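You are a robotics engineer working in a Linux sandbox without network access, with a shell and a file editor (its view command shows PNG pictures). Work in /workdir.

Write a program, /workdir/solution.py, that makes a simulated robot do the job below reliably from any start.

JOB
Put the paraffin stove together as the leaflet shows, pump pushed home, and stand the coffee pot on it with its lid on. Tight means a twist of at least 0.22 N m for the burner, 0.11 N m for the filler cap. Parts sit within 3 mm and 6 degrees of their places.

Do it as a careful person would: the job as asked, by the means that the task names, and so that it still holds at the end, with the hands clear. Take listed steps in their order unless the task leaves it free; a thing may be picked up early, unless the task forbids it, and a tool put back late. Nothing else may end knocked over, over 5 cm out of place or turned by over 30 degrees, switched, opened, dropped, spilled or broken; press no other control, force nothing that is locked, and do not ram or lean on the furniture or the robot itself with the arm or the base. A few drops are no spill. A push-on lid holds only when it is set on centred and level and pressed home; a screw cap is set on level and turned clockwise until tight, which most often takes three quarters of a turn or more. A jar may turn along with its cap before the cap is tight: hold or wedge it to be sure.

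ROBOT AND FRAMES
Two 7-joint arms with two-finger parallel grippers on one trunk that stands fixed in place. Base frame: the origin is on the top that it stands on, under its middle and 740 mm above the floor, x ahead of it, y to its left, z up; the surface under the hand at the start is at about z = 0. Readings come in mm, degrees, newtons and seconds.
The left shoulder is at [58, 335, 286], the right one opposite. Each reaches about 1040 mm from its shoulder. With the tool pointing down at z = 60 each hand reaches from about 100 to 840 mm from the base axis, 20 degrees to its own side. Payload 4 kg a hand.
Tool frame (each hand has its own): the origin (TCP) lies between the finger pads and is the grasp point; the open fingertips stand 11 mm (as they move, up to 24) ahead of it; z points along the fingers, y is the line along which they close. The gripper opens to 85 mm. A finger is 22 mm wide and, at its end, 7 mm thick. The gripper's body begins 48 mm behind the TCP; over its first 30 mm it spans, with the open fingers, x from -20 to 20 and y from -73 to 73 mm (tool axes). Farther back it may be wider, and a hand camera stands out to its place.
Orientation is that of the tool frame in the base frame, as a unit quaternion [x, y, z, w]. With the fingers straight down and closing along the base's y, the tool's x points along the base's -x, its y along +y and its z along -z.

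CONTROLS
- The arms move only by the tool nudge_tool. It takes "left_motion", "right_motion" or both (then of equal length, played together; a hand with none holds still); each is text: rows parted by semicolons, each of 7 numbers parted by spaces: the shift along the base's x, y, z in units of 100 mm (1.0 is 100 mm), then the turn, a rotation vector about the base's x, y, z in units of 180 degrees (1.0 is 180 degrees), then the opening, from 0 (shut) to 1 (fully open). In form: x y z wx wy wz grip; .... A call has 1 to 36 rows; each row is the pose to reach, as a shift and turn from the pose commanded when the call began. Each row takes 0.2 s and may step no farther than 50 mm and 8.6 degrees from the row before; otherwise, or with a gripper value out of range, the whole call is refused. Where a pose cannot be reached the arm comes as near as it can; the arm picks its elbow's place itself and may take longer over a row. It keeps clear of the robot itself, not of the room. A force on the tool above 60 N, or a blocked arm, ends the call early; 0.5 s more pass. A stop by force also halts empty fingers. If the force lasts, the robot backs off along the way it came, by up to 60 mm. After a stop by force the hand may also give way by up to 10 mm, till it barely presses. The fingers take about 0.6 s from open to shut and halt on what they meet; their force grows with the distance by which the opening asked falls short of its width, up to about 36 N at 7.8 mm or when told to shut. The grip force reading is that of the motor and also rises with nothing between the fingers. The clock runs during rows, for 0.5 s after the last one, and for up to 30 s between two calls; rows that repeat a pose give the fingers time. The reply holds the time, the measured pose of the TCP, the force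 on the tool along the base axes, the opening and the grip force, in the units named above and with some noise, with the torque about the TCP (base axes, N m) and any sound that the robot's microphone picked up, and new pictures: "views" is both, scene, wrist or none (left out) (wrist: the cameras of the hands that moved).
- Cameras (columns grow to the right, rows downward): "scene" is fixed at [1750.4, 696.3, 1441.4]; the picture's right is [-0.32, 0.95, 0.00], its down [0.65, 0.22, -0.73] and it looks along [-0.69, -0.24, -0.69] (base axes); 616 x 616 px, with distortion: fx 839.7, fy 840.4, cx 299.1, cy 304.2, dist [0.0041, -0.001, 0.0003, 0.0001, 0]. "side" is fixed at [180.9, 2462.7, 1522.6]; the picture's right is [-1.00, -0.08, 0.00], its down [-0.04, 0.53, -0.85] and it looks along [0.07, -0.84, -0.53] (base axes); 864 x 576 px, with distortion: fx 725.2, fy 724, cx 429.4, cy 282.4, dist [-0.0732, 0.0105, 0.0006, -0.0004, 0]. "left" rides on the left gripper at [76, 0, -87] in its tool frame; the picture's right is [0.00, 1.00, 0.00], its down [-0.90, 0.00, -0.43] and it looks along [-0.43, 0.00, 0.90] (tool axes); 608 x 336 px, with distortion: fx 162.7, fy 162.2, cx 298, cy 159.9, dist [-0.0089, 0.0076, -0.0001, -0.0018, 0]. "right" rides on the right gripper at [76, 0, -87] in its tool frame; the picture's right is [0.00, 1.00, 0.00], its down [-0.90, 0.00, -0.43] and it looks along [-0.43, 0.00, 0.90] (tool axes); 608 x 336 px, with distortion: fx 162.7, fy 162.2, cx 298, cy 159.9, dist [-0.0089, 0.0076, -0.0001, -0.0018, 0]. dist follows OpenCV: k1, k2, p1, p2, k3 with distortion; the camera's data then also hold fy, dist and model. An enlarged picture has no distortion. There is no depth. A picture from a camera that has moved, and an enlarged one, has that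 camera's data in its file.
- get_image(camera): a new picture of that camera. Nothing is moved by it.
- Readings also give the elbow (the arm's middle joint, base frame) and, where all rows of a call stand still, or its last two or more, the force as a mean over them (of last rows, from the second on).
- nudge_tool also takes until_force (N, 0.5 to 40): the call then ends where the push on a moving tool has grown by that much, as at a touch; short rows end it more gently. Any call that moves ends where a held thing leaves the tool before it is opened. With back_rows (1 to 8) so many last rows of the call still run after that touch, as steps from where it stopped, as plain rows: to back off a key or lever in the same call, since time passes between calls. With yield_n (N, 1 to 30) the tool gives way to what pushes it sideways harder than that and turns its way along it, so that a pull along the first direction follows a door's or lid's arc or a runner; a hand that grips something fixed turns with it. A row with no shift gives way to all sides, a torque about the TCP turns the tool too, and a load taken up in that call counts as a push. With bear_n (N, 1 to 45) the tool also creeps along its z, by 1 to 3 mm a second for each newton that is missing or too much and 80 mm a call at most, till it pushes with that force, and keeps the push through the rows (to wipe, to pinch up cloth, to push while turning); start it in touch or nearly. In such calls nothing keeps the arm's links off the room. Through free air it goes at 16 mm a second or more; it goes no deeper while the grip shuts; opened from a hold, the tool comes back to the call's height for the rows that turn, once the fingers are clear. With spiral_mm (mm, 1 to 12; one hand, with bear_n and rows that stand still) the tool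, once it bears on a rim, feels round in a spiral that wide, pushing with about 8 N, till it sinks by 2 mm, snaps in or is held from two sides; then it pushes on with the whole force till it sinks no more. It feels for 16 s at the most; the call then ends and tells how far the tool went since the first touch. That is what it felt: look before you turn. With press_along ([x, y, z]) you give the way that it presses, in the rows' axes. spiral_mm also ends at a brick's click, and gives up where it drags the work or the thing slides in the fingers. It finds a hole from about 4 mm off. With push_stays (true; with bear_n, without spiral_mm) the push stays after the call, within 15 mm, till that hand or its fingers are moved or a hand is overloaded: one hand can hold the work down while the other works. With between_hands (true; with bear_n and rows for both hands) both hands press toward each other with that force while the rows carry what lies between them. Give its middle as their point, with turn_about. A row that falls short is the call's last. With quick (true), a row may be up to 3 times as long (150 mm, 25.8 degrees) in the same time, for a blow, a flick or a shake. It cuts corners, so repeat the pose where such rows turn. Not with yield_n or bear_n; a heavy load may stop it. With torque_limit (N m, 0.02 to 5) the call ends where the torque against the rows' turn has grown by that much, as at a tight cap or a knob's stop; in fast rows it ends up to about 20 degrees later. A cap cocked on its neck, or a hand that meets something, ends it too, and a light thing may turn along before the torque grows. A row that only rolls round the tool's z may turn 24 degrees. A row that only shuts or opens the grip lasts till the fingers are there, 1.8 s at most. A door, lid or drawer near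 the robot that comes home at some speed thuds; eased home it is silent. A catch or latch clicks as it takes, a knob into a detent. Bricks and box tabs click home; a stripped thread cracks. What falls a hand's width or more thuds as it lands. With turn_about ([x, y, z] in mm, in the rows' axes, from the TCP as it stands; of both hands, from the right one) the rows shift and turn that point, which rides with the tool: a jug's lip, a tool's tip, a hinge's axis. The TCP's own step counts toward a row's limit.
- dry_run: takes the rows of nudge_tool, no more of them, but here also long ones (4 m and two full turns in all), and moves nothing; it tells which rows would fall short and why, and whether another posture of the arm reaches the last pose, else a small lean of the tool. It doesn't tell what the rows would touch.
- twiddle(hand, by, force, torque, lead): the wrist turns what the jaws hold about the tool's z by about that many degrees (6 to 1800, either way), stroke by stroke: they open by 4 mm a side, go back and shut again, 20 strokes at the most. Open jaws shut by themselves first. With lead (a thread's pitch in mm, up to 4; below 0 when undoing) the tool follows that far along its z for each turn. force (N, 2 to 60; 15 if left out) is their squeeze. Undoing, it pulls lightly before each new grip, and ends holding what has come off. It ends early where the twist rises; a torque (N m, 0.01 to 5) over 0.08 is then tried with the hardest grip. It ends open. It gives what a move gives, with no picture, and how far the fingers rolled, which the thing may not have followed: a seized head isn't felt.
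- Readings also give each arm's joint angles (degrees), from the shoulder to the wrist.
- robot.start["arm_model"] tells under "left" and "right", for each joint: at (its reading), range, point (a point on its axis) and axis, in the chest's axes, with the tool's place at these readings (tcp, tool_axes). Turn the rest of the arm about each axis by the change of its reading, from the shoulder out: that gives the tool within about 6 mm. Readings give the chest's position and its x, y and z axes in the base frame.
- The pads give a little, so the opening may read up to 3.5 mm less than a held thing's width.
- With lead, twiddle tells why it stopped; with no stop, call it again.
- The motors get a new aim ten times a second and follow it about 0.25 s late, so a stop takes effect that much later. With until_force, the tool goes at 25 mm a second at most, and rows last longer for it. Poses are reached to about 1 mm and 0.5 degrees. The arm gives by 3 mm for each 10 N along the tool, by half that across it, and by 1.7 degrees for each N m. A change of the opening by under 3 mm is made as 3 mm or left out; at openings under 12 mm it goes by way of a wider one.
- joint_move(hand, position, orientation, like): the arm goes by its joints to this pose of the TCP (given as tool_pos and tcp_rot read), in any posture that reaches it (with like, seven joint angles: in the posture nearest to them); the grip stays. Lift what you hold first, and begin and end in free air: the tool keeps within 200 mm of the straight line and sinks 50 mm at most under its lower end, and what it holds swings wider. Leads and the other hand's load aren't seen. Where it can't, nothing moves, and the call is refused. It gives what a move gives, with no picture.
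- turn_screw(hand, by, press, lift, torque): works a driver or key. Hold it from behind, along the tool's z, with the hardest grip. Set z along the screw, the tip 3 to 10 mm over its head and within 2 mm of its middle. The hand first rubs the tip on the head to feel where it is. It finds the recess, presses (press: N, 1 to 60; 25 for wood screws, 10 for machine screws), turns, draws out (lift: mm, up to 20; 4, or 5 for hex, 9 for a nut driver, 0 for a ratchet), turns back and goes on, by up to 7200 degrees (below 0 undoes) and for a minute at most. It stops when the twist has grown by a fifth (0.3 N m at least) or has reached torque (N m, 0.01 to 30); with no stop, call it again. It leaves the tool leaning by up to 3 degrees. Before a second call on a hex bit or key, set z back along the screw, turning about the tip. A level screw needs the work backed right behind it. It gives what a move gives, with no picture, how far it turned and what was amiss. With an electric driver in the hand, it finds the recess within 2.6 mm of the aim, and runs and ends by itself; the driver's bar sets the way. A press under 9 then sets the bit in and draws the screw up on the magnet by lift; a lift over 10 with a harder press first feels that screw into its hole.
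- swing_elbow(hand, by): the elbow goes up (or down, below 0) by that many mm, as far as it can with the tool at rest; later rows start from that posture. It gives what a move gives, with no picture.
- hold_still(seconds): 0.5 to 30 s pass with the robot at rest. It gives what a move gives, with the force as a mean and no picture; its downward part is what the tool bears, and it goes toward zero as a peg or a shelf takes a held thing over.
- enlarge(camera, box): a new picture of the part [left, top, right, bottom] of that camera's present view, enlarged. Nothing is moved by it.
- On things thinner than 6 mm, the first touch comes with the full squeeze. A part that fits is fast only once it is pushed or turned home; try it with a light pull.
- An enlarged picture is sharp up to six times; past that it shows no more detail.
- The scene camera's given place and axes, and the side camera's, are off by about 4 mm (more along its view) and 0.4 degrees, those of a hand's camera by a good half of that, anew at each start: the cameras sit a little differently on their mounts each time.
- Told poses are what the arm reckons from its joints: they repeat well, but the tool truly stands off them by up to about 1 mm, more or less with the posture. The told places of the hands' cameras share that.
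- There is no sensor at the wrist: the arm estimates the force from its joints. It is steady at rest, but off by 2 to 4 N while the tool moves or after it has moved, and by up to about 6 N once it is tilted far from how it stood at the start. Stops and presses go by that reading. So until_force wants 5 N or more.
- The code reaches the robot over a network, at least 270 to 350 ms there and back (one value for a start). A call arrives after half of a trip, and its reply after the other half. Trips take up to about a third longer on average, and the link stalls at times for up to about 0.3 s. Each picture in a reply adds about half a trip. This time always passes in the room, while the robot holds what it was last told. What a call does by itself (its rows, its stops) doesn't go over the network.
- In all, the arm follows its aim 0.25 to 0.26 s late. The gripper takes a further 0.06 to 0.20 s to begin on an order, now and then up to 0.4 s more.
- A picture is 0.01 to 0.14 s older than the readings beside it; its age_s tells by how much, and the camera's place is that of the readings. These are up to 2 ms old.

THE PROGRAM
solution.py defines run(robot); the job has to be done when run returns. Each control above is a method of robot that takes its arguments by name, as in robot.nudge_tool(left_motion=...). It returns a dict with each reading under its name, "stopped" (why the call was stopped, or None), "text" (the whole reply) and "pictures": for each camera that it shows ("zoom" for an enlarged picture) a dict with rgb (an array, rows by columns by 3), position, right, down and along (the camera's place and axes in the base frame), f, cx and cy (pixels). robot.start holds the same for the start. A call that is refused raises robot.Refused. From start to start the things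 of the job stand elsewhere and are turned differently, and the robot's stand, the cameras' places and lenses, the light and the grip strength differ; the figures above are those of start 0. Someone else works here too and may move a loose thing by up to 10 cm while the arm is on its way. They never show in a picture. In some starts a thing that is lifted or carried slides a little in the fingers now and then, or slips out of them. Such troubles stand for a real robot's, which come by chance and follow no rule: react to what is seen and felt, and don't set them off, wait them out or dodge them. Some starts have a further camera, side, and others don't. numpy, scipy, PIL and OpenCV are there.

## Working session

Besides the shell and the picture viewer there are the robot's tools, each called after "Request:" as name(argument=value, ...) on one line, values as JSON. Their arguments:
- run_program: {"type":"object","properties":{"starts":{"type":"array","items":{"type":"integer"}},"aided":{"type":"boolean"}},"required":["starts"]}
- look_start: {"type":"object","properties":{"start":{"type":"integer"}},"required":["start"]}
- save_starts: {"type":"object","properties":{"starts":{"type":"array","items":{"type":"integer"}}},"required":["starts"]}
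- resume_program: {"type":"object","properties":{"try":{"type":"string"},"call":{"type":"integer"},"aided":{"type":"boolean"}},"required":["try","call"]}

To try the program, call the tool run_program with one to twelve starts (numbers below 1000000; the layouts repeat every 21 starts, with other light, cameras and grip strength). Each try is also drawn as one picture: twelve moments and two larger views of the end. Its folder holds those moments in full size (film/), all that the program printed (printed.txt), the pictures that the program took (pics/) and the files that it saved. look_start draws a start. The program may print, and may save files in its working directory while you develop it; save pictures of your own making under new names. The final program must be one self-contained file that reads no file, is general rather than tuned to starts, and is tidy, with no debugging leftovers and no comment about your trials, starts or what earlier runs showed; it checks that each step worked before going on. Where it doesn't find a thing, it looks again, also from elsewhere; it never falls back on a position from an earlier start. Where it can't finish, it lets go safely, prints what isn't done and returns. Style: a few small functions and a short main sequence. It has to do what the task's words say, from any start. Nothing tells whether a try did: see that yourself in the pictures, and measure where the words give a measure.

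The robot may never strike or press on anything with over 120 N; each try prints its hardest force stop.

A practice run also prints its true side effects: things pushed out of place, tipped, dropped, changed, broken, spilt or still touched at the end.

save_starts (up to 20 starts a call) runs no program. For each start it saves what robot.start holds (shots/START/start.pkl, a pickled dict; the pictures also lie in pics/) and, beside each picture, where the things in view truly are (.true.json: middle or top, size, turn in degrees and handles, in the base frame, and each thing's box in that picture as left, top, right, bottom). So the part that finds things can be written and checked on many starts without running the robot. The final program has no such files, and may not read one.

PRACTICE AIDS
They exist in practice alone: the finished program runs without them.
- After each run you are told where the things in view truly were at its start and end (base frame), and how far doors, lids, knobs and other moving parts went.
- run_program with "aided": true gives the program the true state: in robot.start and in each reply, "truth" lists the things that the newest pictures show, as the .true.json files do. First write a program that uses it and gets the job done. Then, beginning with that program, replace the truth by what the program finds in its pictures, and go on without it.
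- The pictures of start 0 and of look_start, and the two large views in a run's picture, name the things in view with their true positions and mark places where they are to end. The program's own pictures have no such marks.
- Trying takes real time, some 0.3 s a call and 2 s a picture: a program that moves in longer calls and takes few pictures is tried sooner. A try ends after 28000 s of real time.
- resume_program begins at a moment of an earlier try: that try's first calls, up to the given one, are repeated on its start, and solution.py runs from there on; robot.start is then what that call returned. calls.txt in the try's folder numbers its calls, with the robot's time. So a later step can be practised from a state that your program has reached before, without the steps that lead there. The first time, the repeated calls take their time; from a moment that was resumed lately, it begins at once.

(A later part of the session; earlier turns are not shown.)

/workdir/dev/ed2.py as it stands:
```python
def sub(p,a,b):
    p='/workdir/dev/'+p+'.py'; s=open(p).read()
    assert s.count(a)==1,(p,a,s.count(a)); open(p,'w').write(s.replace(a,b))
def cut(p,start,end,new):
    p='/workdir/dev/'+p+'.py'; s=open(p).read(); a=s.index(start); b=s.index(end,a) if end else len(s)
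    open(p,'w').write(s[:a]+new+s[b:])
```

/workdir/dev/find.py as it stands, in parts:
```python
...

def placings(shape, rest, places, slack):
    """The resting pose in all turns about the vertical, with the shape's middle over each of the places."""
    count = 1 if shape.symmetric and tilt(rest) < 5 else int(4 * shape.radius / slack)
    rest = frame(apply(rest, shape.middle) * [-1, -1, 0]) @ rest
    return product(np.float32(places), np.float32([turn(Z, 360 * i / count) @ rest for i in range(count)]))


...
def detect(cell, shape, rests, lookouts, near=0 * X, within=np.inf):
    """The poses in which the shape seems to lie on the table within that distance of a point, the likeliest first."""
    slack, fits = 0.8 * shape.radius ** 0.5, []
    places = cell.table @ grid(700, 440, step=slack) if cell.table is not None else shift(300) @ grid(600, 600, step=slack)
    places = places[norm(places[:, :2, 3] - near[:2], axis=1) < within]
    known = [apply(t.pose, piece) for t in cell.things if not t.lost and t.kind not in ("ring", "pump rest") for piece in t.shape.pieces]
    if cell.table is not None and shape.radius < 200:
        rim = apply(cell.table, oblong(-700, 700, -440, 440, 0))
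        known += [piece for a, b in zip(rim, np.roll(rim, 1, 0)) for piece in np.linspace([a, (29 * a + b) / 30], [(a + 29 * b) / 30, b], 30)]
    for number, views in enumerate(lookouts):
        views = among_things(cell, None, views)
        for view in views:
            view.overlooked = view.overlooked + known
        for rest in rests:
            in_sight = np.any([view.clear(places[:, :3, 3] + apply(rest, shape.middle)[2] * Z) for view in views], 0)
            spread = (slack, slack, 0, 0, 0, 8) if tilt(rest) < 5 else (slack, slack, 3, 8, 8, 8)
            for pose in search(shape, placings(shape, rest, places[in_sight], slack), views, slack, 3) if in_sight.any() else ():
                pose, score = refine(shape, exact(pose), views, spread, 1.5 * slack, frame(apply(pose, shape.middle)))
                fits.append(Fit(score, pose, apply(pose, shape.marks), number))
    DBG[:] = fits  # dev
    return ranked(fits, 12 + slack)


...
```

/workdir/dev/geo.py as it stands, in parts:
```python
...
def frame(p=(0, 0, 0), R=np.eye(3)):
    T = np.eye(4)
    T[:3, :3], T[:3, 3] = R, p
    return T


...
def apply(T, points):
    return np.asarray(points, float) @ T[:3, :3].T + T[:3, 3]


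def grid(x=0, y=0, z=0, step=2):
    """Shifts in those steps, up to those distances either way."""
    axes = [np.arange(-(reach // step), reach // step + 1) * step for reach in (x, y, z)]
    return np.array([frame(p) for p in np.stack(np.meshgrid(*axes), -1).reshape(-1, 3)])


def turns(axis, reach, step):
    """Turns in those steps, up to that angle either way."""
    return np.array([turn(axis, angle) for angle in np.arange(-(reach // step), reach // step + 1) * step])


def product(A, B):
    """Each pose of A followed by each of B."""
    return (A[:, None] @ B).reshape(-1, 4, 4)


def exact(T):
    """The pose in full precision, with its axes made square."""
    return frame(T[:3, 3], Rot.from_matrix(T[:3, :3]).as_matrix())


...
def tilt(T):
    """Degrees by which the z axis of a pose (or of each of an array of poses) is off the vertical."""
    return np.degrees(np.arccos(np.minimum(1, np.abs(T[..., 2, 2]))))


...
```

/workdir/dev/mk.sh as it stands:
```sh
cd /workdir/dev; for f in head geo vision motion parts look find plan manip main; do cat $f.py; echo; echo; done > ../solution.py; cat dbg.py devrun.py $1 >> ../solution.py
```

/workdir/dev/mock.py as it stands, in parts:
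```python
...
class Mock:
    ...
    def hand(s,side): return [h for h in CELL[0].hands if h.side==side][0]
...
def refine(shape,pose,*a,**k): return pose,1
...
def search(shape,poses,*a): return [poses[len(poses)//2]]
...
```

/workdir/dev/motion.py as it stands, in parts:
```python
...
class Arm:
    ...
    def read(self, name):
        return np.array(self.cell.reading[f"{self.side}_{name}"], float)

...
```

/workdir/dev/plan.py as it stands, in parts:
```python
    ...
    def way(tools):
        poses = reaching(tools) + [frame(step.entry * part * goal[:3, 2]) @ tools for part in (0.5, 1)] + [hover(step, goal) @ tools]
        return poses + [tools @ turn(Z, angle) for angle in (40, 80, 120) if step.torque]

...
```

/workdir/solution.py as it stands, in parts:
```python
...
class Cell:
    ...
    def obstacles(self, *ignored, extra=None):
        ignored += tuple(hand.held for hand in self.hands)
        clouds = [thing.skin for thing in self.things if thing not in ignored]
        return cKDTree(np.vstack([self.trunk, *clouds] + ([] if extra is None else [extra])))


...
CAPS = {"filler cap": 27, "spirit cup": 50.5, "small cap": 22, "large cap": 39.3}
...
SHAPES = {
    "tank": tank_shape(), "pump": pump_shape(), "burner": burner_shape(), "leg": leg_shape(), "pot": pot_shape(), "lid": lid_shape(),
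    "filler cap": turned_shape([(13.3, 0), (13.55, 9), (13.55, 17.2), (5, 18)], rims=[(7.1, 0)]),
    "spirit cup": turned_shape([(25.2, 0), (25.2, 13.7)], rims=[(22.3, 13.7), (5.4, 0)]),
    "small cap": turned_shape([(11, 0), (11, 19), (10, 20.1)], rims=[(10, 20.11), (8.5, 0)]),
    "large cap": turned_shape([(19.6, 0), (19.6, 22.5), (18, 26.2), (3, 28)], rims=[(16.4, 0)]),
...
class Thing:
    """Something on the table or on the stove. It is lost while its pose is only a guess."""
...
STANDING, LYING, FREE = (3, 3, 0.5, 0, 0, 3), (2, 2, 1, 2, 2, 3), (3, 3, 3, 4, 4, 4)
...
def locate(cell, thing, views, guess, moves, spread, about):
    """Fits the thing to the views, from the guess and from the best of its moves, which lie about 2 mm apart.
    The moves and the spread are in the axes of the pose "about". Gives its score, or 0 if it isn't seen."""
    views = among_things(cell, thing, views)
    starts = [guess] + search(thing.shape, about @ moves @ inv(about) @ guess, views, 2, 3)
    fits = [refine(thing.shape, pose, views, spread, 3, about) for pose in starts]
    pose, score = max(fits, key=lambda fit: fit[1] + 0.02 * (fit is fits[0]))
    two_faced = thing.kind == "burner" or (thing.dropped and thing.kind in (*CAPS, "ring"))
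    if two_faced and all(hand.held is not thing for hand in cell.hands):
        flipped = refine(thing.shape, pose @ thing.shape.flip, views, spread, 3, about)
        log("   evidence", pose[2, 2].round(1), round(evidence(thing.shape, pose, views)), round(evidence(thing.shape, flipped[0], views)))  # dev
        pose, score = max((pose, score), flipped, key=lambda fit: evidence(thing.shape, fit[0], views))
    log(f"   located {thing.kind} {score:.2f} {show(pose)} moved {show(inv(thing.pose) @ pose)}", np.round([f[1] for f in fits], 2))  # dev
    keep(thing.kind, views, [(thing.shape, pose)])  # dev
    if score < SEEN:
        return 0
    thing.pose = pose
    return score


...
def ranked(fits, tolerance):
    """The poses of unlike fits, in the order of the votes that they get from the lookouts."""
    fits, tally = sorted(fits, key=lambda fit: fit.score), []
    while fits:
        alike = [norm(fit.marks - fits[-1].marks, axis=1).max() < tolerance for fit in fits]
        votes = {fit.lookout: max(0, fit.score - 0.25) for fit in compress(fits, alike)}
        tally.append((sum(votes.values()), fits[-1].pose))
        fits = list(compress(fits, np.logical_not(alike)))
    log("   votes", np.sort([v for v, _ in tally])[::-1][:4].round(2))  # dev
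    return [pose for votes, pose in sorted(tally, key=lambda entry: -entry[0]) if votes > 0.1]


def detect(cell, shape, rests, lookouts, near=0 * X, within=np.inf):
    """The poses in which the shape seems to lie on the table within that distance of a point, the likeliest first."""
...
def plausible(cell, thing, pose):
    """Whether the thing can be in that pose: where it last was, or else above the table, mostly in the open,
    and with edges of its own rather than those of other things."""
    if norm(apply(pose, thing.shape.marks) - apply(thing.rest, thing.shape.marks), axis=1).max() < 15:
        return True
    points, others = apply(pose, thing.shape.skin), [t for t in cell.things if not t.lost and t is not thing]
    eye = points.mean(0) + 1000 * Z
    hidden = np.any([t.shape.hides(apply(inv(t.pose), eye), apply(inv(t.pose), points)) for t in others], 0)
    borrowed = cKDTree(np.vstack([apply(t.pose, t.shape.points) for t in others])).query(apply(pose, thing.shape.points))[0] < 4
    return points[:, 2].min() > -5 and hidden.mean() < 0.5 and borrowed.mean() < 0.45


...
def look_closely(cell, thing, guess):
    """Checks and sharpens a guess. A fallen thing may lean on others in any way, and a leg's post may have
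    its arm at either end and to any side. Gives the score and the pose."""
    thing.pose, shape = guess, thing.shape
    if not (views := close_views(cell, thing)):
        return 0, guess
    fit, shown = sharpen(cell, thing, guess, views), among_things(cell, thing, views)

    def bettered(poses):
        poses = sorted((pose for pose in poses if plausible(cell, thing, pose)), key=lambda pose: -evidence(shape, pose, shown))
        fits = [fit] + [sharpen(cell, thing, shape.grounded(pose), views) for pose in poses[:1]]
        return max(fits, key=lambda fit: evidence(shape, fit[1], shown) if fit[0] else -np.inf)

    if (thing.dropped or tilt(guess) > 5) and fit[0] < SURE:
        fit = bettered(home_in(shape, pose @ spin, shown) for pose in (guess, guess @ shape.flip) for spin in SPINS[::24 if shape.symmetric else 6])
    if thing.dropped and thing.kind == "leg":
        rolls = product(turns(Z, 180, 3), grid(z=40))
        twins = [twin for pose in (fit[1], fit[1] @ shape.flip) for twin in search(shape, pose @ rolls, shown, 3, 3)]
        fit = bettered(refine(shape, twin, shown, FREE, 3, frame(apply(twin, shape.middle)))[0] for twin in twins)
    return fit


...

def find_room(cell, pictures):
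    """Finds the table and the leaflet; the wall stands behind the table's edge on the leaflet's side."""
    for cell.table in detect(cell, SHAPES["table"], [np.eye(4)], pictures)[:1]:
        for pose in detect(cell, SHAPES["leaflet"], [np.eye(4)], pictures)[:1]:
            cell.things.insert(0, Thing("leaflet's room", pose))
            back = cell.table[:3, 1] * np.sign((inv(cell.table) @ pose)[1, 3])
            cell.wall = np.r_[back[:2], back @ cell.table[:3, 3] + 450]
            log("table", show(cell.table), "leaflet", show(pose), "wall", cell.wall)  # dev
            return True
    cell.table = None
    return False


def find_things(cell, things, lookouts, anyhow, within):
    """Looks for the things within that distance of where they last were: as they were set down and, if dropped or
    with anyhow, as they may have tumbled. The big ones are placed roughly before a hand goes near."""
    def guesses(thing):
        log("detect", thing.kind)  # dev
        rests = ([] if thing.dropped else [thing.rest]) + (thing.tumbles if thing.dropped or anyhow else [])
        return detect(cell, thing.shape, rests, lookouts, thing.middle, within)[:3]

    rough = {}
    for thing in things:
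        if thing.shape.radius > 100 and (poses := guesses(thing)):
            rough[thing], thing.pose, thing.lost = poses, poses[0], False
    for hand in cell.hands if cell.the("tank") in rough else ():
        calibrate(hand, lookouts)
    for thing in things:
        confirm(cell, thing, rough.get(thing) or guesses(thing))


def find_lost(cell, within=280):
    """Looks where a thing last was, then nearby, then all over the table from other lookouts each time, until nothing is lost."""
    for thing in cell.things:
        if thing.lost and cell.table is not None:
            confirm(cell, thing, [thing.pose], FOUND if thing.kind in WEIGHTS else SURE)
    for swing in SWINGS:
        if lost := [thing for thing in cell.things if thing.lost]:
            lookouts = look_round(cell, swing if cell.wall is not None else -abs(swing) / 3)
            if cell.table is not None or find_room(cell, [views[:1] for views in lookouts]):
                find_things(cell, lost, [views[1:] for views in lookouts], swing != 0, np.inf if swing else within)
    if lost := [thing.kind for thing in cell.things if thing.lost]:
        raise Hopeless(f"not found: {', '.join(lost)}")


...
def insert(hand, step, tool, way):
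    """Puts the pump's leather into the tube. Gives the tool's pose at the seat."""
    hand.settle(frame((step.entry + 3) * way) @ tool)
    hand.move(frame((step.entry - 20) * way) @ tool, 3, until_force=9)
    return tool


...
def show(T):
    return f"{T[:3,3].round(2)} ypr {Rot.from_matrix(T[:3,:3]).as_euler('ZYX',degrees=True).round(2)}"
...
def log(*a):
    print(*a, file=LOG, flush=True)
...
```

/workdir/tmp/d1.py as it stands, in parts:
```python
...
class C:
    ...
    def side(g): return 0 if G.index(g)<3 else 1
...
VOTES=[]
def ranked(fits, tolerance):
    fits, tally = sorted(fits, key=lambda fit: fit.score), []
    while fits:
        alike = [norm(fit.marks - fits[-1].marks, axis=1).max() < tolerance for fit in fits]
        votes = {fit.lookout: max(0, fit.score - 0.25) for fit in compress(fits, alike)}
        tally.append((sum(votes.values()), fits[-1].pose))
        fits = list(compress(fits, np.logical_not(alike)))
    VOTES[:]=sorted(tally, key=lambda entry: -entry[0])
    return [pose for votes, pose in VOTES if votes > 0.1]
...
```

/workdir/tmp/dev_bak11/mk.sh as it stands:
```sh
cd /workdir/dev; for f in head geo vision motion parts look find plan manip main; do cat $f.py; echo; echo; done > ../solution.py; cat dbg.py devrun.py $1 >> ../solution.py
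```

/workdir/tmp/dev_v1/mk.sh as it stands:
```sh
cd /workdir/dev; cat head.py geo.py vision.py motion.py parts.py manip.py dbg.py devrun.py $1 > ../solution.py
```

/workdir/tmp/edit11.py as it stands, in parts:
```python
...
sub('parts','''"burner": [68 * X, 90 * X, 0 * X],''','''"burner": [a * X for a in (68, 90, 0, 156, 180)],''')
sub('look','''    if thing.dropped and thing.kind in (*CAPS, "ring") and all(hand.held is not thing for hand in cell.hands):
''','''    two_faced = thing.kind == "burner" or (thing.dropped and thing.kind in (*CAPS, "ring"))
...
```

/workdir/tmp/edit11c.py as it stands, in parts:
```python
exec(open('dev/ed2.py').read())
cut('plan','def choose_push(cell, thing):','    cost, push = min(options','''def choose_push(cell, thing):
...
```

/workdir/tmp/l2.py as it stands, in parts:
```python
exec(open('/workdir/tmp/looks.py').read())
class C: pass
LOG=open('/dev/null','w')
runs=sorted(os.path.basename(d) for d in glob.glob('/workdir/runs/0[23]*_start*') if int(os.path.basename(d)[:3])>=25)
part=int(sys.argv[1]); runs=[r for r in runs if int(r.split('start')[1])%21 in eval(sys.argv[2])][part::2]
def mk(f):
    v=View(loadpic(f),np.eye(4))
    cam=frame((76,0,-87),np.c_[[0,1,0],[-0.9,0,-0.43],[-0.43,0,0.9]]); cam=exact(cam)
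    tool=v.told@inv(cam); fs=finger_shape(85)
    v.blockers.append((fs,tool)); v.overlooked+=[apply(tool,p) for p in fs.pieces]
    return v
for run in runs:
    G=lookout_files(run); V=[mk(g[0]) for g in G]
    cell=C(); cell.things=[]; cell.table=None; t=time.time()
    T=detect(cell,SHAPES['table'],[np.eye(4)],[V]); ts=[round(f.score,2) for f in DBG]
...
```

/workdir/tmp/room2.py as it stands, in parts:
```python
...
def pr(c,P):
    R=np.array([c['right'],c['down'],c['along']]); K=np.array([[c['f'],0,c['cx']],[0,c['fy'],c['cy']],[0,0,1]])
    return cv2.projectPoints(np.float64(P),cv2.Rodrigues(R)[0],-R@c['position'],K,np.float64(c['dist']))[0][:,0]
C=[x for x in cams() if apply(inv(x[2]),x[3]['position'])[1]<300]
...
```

```bash
cd /workdir && cat > tmp/edit12.py <<'E'
exec(open('dev/ed2.py').read())
cut('find','def placings(','def ranked(','''def likeliest(shape, rest, places, views, slack):
    """The three poses that suit the views best, with the shape at rest near one of the places and turned any way."""
    step = 360 if shape.symmetric and tilt(rest) < 5 else 90 * slack / shape.radius
    rest = frame(apply(rest, shape.middle) * [-1, -1, 0]) @ rest
    rough = search(shape, product(np.float32(places), np.float32(turns(Z, 180, step) @ rest)), views, slack, 40)
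    finer = product(grid(slack, slack, step=0.33 * slack), turns(Z, step % 360, 0.33 * step))
    return search(shape, product(np.array(rough) @ inv(rest), finer @ rest), views, slack / 2.5, 3)


''')
sub('find','''for pose in search(shape, placings(shape, rest, places[in_sight], slack), views, slack, 3) if in_sight.any() else ():
                pose, score = refine(shape, exact(pose), views, spread, 1.5 * slack, frame(apply(pose, shape.middle)))''','''for pose in likeliest(shape, rest, places[in_sight], views, slack) if in_sight.any() else ():
                pose, score = refine(shape, exact(pose), views, spread, 0.6 * slack, frame(apply(pose, shape.middle)))''')
E
cat dev/ed2.py; python3 tmp/edit12.py && (OMP_NUM_THREADS=1 timeout 570 python3 tmp/l2.py 0 "range(21)" > tmp/o0.txt 2>&1 & OMP_NUM_THREADS=1 timeout 570 python3 tmp/l2.py 1 "range(21)" > tmp/o1.txt 2>&1; wait); cat tmp/o0.txt tmp/o1.txt | sed 's/np.float64//g; s/[()]//g; s/  */ /g' | sort -n | cut -d' ' -f1,2,5-
```

```text
def sub(p,a,b):
    p='/workdir/dev/'+p+'.py'; s=open(p).read()
    assert s.count(a)==1,(p,a,s.count(a)); open(p,'w').write(s.replace(a,b))
def cut(p,start,end,new):
    p='/workdir/dev/'+p+'.py'; s=open(p).read(); a=s.index(start); b=s.index(end,a) if end else len(s)
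    open(p,'w').write(s[:a]+new+s[b:])
 File 16, in <module>
 cell.table=T[0] else DBG[0].pose
 ~~~^^^
0 025_start42 [370. 198.] 45.2 [0.46, 0.46, 0.47] leaf [0.58, 2, 1, 0.49, 6, 1, 0.55, 2, 1] 12
0 028_start105 [370. 201.] 45.1 [0.43, 0.43, 0.43] leaf [0.55, 4, 1, 0.55, 4, 1, 0.44, 5, 2] 11
0 030_start147 [368. 196.] 45.0 [0.47, 0.47, 0.41] leaf [0.5, 1, 1, 0.52, 3, 0, 0.47, 8, 1] 12
0 034_start210 [374. 201.] 45.1 [0.49, 0.49, 0.49] leaf [0.49, 5, 1, 0.45, 5, 2, 0.49, 5, 1] 11
IndexError: list of range
Traceback most last:
1 025_start64 [369. 196.] 90.2 [0.42, 0.42, 0.49] leaf [0.62, 3, 0, 0.53, 3, 1, 0.62, 3, 0] 15
1 026_start85 [370. 200.] 90.0 [0.54, 0.54, 0.53] leaf [0.54, 1, 0, 0.5, 6, 0, 0.48, 2, 1] 14
1 028_start106 [373. 199.] 90.0 [0.38, 0.38, 0.36] leaf [0.48, 4, 1, 0.48, 4, 0, 0.48, 3, 1] 12
1 031_start1 [369. 201.] 89.9 [0.52, 0.52, 0.42] leaf [0.55, 2, 1, 0.58, 6, 0, 0.55, 2, 1] 11
1 032_start169 [374. 199.] 89.9 [0.47, 0.47, 0.4] leaf [0.54, 4, 0, 0.51, 1, 1, 0.54, 4, 0] 16
1 033_start190 [368. 202.] 90.3 [0.48, 0.48, 0.47] leaf [0.52, 4, 0, 0.51, 4, 0, 0.51, 4, 1] 15
2 025_start44 [379. 261.] 44.8 [0.51, 0.51, 0.48] leaf [0.56, 9, 1, 0.6, 11, 1, 0.55, 9, 1] 17
2 028_start107 [375. 261.] 45.2 [0.47, 0.44, 0.45] leaf [0.69, 6, 0, 0.69, 6, 0, 0.7, 6, 0] 16
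2 030_start149 [378. 260.] 45.0 [0.49, 0.48, 0.44] leaf [0.59, 11, 0, 0.55, 6, 1, 0.59, 11, 0] 12
2 034_start212 [377. 263.] 44.9 [0.49, 0.49, 0.49] leaf [0.52, 4, 0, 0.5, 2, 1, 0.48, 9, 3] 9
3 025_start45 [308. 195.] 45.0 [0.57, 0.58, 0.57] leaf [0.61, 7, 0, 0.61, 7, 0, 0.61, 7, 0] 12
3 026_start66 [307. 191.] 44.9 [0.62, 0.62, 0.52] leaf [0.73, 8, 0, 0.73, 8, 0, 0.73, 8, 0] 17
3 028_start108 [309. 191.] 44.9 [0.52, 0.52, 0.52] leaf [0.61, 10, 0, 0.61, 10, 0, 0.61, 10, 0] 15
3 031_start3 [305. 189.] 45.0 [0.49, 0.49, 0.49] leaf [0.6, 7, 1, 0.6, 7, 1, 0.54, 4, 1] 11
3 032_start171 [308. 192.] 45.1 [0.57, 0.57, 0.57] leaf [0.65, 7, 0, 0.65, 7, 0, 0.66, 7, 0] 19
3 033_start192 [306. 192.] 44.9 [0.53, 0.53, 0.45] leaf [0.63, 5, 1, 0.63, 5, 1, 0.63, 5, 1] 15
4 025_start46 [368. 258.] 45.3 [0.45, 0.45, 0.45] leaf [0.65, 3, 0, 0.65, 3, 0, 0.65, 3, 0] 16
4 026_start67 [376. 263.] 45.2 [0.43, 0.43, 0.43] leaf [0.66, 3, 0, 0.66, 3, 0, 0.66, 3, 0] 16
4 028_start109 [373. 259.] 44.8 [0.51, 0.52, 0.51] leaf [0.55, 7, 1, 0.55, 7, 1, 0.5, 12, 2] 12
5 025_start47 [403. 161.] 45.2 [0.47, 0.47, 0.42] leaf [0.53, 2, 0, 0.52, 8, 1, 0.46, 7, 2] 13
5 026_start68 [402. 168.] 45.2 [0.55, 0.55, 0.55] leaf [0.54, 3, 0, 0.54, 3, 0, 0.47, 6, 0] 15
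5 028_start110 [408. 167.] 45.1 [0.48, 0.48, 0.43] leaf [0.57, 11, 0, 0.57, 11, 0, 0.47, 4, 0] 15
5 031_start5 [400. 164.] 45.0 [0.49, 0.49, 0.49] leaf [0.54, 2, 0, 0.51, 9, 2, 0.53, 2, 0] 10
5 032_start173 [403. 161.] 45.1 [0.49, 0.49, 0.49] leaf [0.54, 7, 0, 0.55, 6, 0, 0.54, 6, 0] 14
5 033_start194 [410. 169.] 45.0 [0.47, 0.47, 0.41] leaf [0.53, 4, 0, 0.53, 4, 0, 0.47, 5, 2] 15
6 025_start48 [403. 164.] 45.1 [0.5, 0.5, 0.5] leaf [0.61, 2, 0, 0.47, 7, 2, 0.61, 2, 0] 12
6 026_start69 [408. 165.] 45.0 [0.52, 0.52, 0.52] leaf [0.5, 2, 0, 0.5, 2, 0, 0.47, 8, 2] 15
6 028_start111 [400. 160.] 44.9 [0.43, 0.43, 0.36] leaf [0.52, 5, 1, 0.51, 5, 1, 0.54, 1, 0] 13
6 029_start132 [406. 171.] 45.1 [0.5, 0.5, 0.5] leaf [0.47, 4, 0, 0.45, 14, 0, 0.45, 7, 3] 11
6 031_start6 [403. 164.] 45.0 [0.56, 0.57, 0.56] leaf [0.51, 4, 1, 0.49, 6, 1, 0.49, 7, 0] 10
6 032_start174 [404. 165.] 45.0 [0.59, 0.59, 0.59] leaf [0.59, 1, 0, 0.47, 7, 1, 0.52, 11, 0] 10
7 026_start70 [371. 100.] 89.9 [0.52, 0.52, 0.52] leaf [0.55, 2, 0, 0.57, 4, 0, 0.42, 13, 0] 16
7 028_start112 [370. 100.] 90.2 [0.47, 0.47, 0.47] leaf [0.61, 7, 0, 0.61, 7, 0, 0.61, 7, 0] 14
7 029_start133 [373. 99.] 89.8 [0.53, 0.53, 0.53] leaf [0.53, 3, 1, 0.55, 2, 0, 0.56, 3, 0] 15
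7 031_start7 [369. 104.] 90.2 [0.45, 0.45, 0.45] leaf [0.58, 4, 0, 0.58, 4, 0, 0.55, 5, 1] 13
7 032_start175 [369. 98.] 90.2 [0.42, 0.42, 0.42] leaf [0.58, 2, 0, 0.45, 6, 1, 0.49, 4, 1] 10
7 034_start217 [371. 100.] 89.6 [0.45, 0.45, 0.45] leaf [0.51, 2, 0, 0.51, 2, 0, 0.51, 5, 1] 9
8 025_start50 [373. 304.] 89.8 [0.57, 0.57, 0.57] leaf [0.5, 3, 0, 0.52, 3, 0, 0.51, 3, 0] 12
8 026_start71 [369. 305.] 89.9 [0.56, 0.56, 0.56] leaf [0.54, 6, 0, 0.55, 7, 0, 0.53, 5, 0] 16
8 029_start134 [369. 303.] 89.9 [0.54, 0.54, 0.54] leaf [0.55, 3, 0, 0.53, 6, 1, 0.54, 7, 0] 15
9 027_start93 [458. 22.] 180.0 [0.42, 0.42, 0.38] leaf [0.47, 3, 1, 0.47, 3, 1, 0.46, 3, 0] 15
9 029_start135 [449. 18.] 0.2 [0.46, 0.41, 0.41] leaf [0.54, 12, 1, 0.54, 12, 0, 0.54, 12, 0] 11
9 030_start156 [448. 22.] 0.1 [0.4, 0.44, 0.4] leaf [0.48, 4, 0, 0.48, 3, 0, 0.48, 3, 0] 16
10 027_start94 [371. 101.] 90.1 [0.49, 0.5, 0.49] leaf [0.45, 3, 0, 0.46, 5, 1, 0.45, 2, 0] 16
10 029_start136 [374. 102.] 90.0 [0.51, 0.51, 0.41] leaf [0.55, 4, 1, 0.58, 5, 1, 0.49, 1, 1] 13
10 031_start10 [377. 103.] 89.9 [0.45, 0.45, 0.45] leaf [0.51, 2, 0, 0.5, 5, 1, 0.51, 1, 1] 10
10 032_start178 [375. 99.] 90.2 [0.49, 0.47, 0.48] leaf [0.52, 3, 0, 0.52, 3, 0, 0.52, 3, 0] 10
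11 025_start74 [366. 2.] 89.6 [0.46, 0.46, 0.45] leaf [0.5, 3, 1, 0.46, 6, 1, 0.41, 8, 1] 16
11 026_start95 [373. -4.] 90.1 [0.46, 0.47, 0.46] leaf [0.6, 5, 0, 0.53, 6, 1, 0.58, 5, 1] 14
11 029_start137 [367. -0.] 90.0 [0.56, 0.56, 0.56] leaf [0.52, 2, 0, 0.56, 9, 1, 0.43, 16, 1] 12
12 027_start96 [458. 22.] 179.9 [0.43, 0.43, 0.4] leaf [0.57, 5, 0, 0.49, 5, 1, 0.45, 6, 2] 15
12 029_start138 [444. 19.] 0.1 [0.43, 0.4, 0.42] leaf [0.66, 5, 0, 0.66, 6, 0, 0.46, 11, 2] 11
12 030_start159 [449. 20.] 180.0 [0.47, 0.42, 0.43] leaf [0.63, 4, 0, 0.63, 4, 0, 0.57, 6, 0] 10
12 032_start180 [449. 23.] 0.3 [0.44, 0.41, 0.44] leaf [0.6, 2, 0, 0.6, 2, 0, 0.57, 7, 1] 14
13 026_start55 [550. 22.] 0.2 [0.54, 0.53, 0.53] leaf [0.65, 2, 0, 0.57, 7, 0, 0.57, 7, 0] 15
13 028_start118 [551. 19.] 0.0 [0.57, 0.59, 0.57] leaf [0.61, 1, 1, 0.56, 5, 0, 0.61, 2, 1] 14
13 029_start139 [550. 23.] 0.1 [0.48, 0.5, 0.5] leaf [0.54, 3, 1, 0.43, 8, 1, 0.54, 3, 1] 13
13 030_start160 [467. 26.] 0.1 [0.47, 0.47, 0.47] leaf [0.51, 2, 1, 0.42, 9, 2, 0.5, 8, 1] 10
14 027_start98 [320. 150.] 90.1 [0.53, 0.53, 0.42] leaf [0.46, 6, 1, 0.43, 11, 1, 0.39, 132, 180] 13
14 030_start140 [323. 156.] 89.9 [0.46, 0.46, 0.4] leaf [0.52, 3, 1, 0.43, 4, 0, 0.44, 146, 180] 11
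15 027_start99 [372. 303.] 89.8 [0.58, 0.58, 0.58] leaf [0.56, 1, 0, 0.56, 1, 0, 0.55, 1, 0] 15
15 030_start141 [369. 300.] 90.1 [0.47, 0.47, 0.42] leaf [0.57, 3, 1, 0.57, 3, 1, 0.58, 4, 0] 12
16 027_start100 [372. 206.] 89.9 [0.49, 0.49, 0.49] leaf [0.53, 4, 0, 0.53, 2, 1, 0.5, 3, 0] 15
16 034_start205 [373. 202.] 90.2 [0.56, 0.56, 0.56] leaf [0.54, 4, 0, 0.52, 2, 1, 0.55, 4, 0] 11
17 027_start101 [317. -41.] 89.9 [0.38, 0.4, 0.45] leaf [0.5, 7, 1, 0.51, 6, 0, 0.5, 7, 1] 14
17 033_start206 [320. -46.] 90.1 [0.52, 0.52, 0.52] leaf [0.55, 2, 0, 0.51, 4, 1, 0.54, 2, 0] 15
18 027_start102 [377. 263.] 44.9 [0.48, 0.48, 0.48] leaf [0.69, 8, 0, 0.68, 8, 0, 0.69, 8, 0] 13
18 030_start144 [369. 259.] 45.3 [0.49, 0.49, 0.49] leaf [0.68, 5, 0, 0.68, 5, 0, 0.68, 5, 0] 11
19 027_start103 [372. 4.] 89.9 [0.5, 0.5, 0.5] leaf [0.51, 12, 1, 0.51, 12, 1, 0.52, 4, 2] 18
20 029_start125 [373. 265.] 45.1 [0.56, 0.56, 0.56] leaf [0.6, 2, 0, 0.6, 2, 0, 0.59, 2, 0] 15
20 030_start146 [377. 265.] 45.0 [0.59, 0.59, 0.59] leaf [0.54, 2, 1, 0.48, 9, 2, 0.55, 3, 1] 10
```

```bash
cd /workdir && cat > tmp/edit12b.py <<'E'
exec(open('dev/ed2.py').read())
sub('look','''    two_faced = thing.kind == "burner" or (thing.dropped and thing.kind in (*CAPS, "ring"))
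    if two_faced and all(hand.held is not thing for hand in cell.hands):''','''    if thing.dropped and thing.kind in (*CAPS, "ring") and all(hand.held is not thing for hand in cell.hands):''')
sub('find','if votes > 0.1]','if votes > 0.05]')
cut('find','def find_room(','def find_things(','''def find_room(cell, pictures):
    """Finds the table and the leaflet, which faces the robot; the wall stands behind the table's edge on the leaflet's side."""
    for cell.table in detect(cell, SHAPES["table"], [np.eye(4)], [pictures])[:1]:
        for pose in detect(cell, SHAPES["leaflet"], [np.eye(4)], [pictures]):
            if inv(pose)[1, 3] < 0:
                cell.things.insert(0, Thing("leaflet's room", pose))
                back = cell.table[:3, 1] * np.sign((inv(cell.table) @ pose)[1, 3])
                cell.wall = np.r_[back[:2], back @ cell.table[:3, 3] + 450]
                log("table", show(cell.table), "leaflet", show(pose), "wall", cell.wall)  # dev
                return True
    cell.table = None
    return False


''')
sub('find','find_room(cell, [views[:1] for views in lookouts])','find_room(cell, [views[0] for views in lookouts])')
sub('find','''    """Whether the thing can be in that pose: where it last was, or else above the table, mostly in the open,
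    and with edges of its own rather than those of other things."""''','''    """Whether the thing can be in that pose: where it last was, or else resting on the table or on something,
    mostly in the open, and with edges of its own rather than those of other things."""''')
sub('find','''    return points[:, 2].min() > -5 and hidden.mean() < 0.5 and borrowed.mean() < 0.45''','''    resting = min(points[:, 2].min(), cell.obstacles(thing).query(points)[0].min()) < 8
    return resting and points[:, 2].min() > -5 and hidden.mean() < 0.5 and borrowed.mean() < 0.45''')
sub('find','''    """Checks and sharpens a guess. A fallen thing may lean on others in any way, and a leg's post may have
    its arm at either end and to any side. Gives the score and the pose."""''','''    """Checks and sharpens a guess. A fallen thing may lean on others in any way, the burner may have its nut on
    either side of its head, and a leg's post its arm at either end and to any side. Gives the score and the pose."""''')
sub('find','''    def bettered(poses):
        poses = sorted((pose''','''    def fitted(pose):
        return refine(shape, pose, shown, FREE, 3, frame(apply(pose, shape.middle)))[0]

    def bettered(poses):
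        poses = sorted((pose''')
sub('find','''    if thing.dropped and thing.kind == "leg":
        rolls = product(turns(Z, 180, 3), grid(z=40))
        twins = [twin for pose in (fit[1], fit[1] @ shape.flip) for twin in search(shape, pose @ rolls, shown, 3, 3)]
        fit = bettered(refine(shape, twin, shown, FREE, 3, frame(apply(twin, shape.middle)))[0] for twin in twins)
''','''    if thing.kind == "burner":
        fit = bettered([fitted(fit[1] @ shape.flip)])
    if thing.dropped and thing.kind == "leg":
        rolls = product(turns(Z, 180, 3), grid(z=40))
        fit = bettered(fitted(twin) for pose in (fit[1], fit[1] @ shape.flip) for twin in search(shape, pose @ rolls, shown, 3, 3))
''')
E
python3 tmp/edit12b.py && sh dev/mk.sh none.py && python3 -c "import ast;ast.parse(open('solution.py').read())" && grep -n "evidence" runs/034_start21[127]/log.txt | head -40; grep -c "" solution.py; cat dev/none.py
```

```text
runs/034_start211/log.txt:203:   evidence 0.4 258 50
runs/034_start211/log.txt:289:   evidence 1.0 -32 -40
runs/034_start211/log.txt:291:   evidence 1.0 103 83
runs/034_start211/log.txt:298:   evidence 1.0 46 35
runs/034_start211/log.txt:303:   evidence 1.0 46 36
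runs/034_start211/log.txt:334:   evidence 1.0 56 44
runs/034_start211/log.txt:339:   evidence 1.0 57 43
runs/034_start211/log.txt:433:   evidence 1.0 90 83
runs/034_start211/log.txt:589:   evidence 0.4 129 127
runs/034_start211/log.txt:594:   evidence 0.4 116 128
runs/034_start211/log.txt:604:   evidence -0.3 54 117
runs/034_start211/log.txt:617:   evidence 0.4 228 94
runs/034_start211/log.txt:622:   evidence 0.4 234 89
runs/034_start211/log.txt:652:   evidence 0.4 435 132
runs/034_start211/log.txt:659:   evidence 0.4 189 53
runs/034_start211/log.txt:664:   evidence 0.4 182 50
runs/034_start211/log.txt:695:   evidence 1.0 224 85
runs/034_start211/log.txt:700:   evidence 1.0 245 88
runs/034_start211/log.txt:810:   evidence 1.0 372 175
runs/034_start211/log.txt:855:   evidence 1.0 -44 -52
runs/034_start211/log.txt:857:   evidence 1.0 78 31
runs/034_start211/log.txt:868:   evidence 1.0 42 38
runs/034_start211/log.txt:873:   evidence 1.0 47 39
runs/034_start211/log.txt:903:   evidence 1.0 37 22
runs/034_start211/log.txt:908:   evidence 1.0 48 30
runs/034_start211/log.txt:951:   evidence 1.0 78 65
runs/034_start211/log.txt:995:   evidence 1.0 -48 -70
runs/034_start211/log.txt:997:   evidence 0.9 150 28
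runs/034_start211/log.txt:1008:   evidence 0.9 46 24
runs/034_start211/log.txt:1013:   evidence 0.9 44 24
runs/034_start211/log.txt:1057:   evidence 1.0 113 40
runs/034_start212/log.txt:213:   evidence 0.4 368 135
runs/034_start212/log.txt:296:   evidence 1.0 110 115
runs/034_start212/log.txt:331:   evidence -1.0 54 95
runs/034_start212/log.txt:342:   evidence 1.0 59 49
runs/034_start212/log.txt:347:   evidence 1.0 59 51
runs/034_start212/log.txt:441:   evidence 1.0 119 107
runs/034_start212/log.txt:515:   evidence 0.4 170 57
runs/034_start212/log.txt:520:   evidence 0.4 155 45
runs/034_start212/log.txt:551:   evidence 1.0 214 86
2171
```

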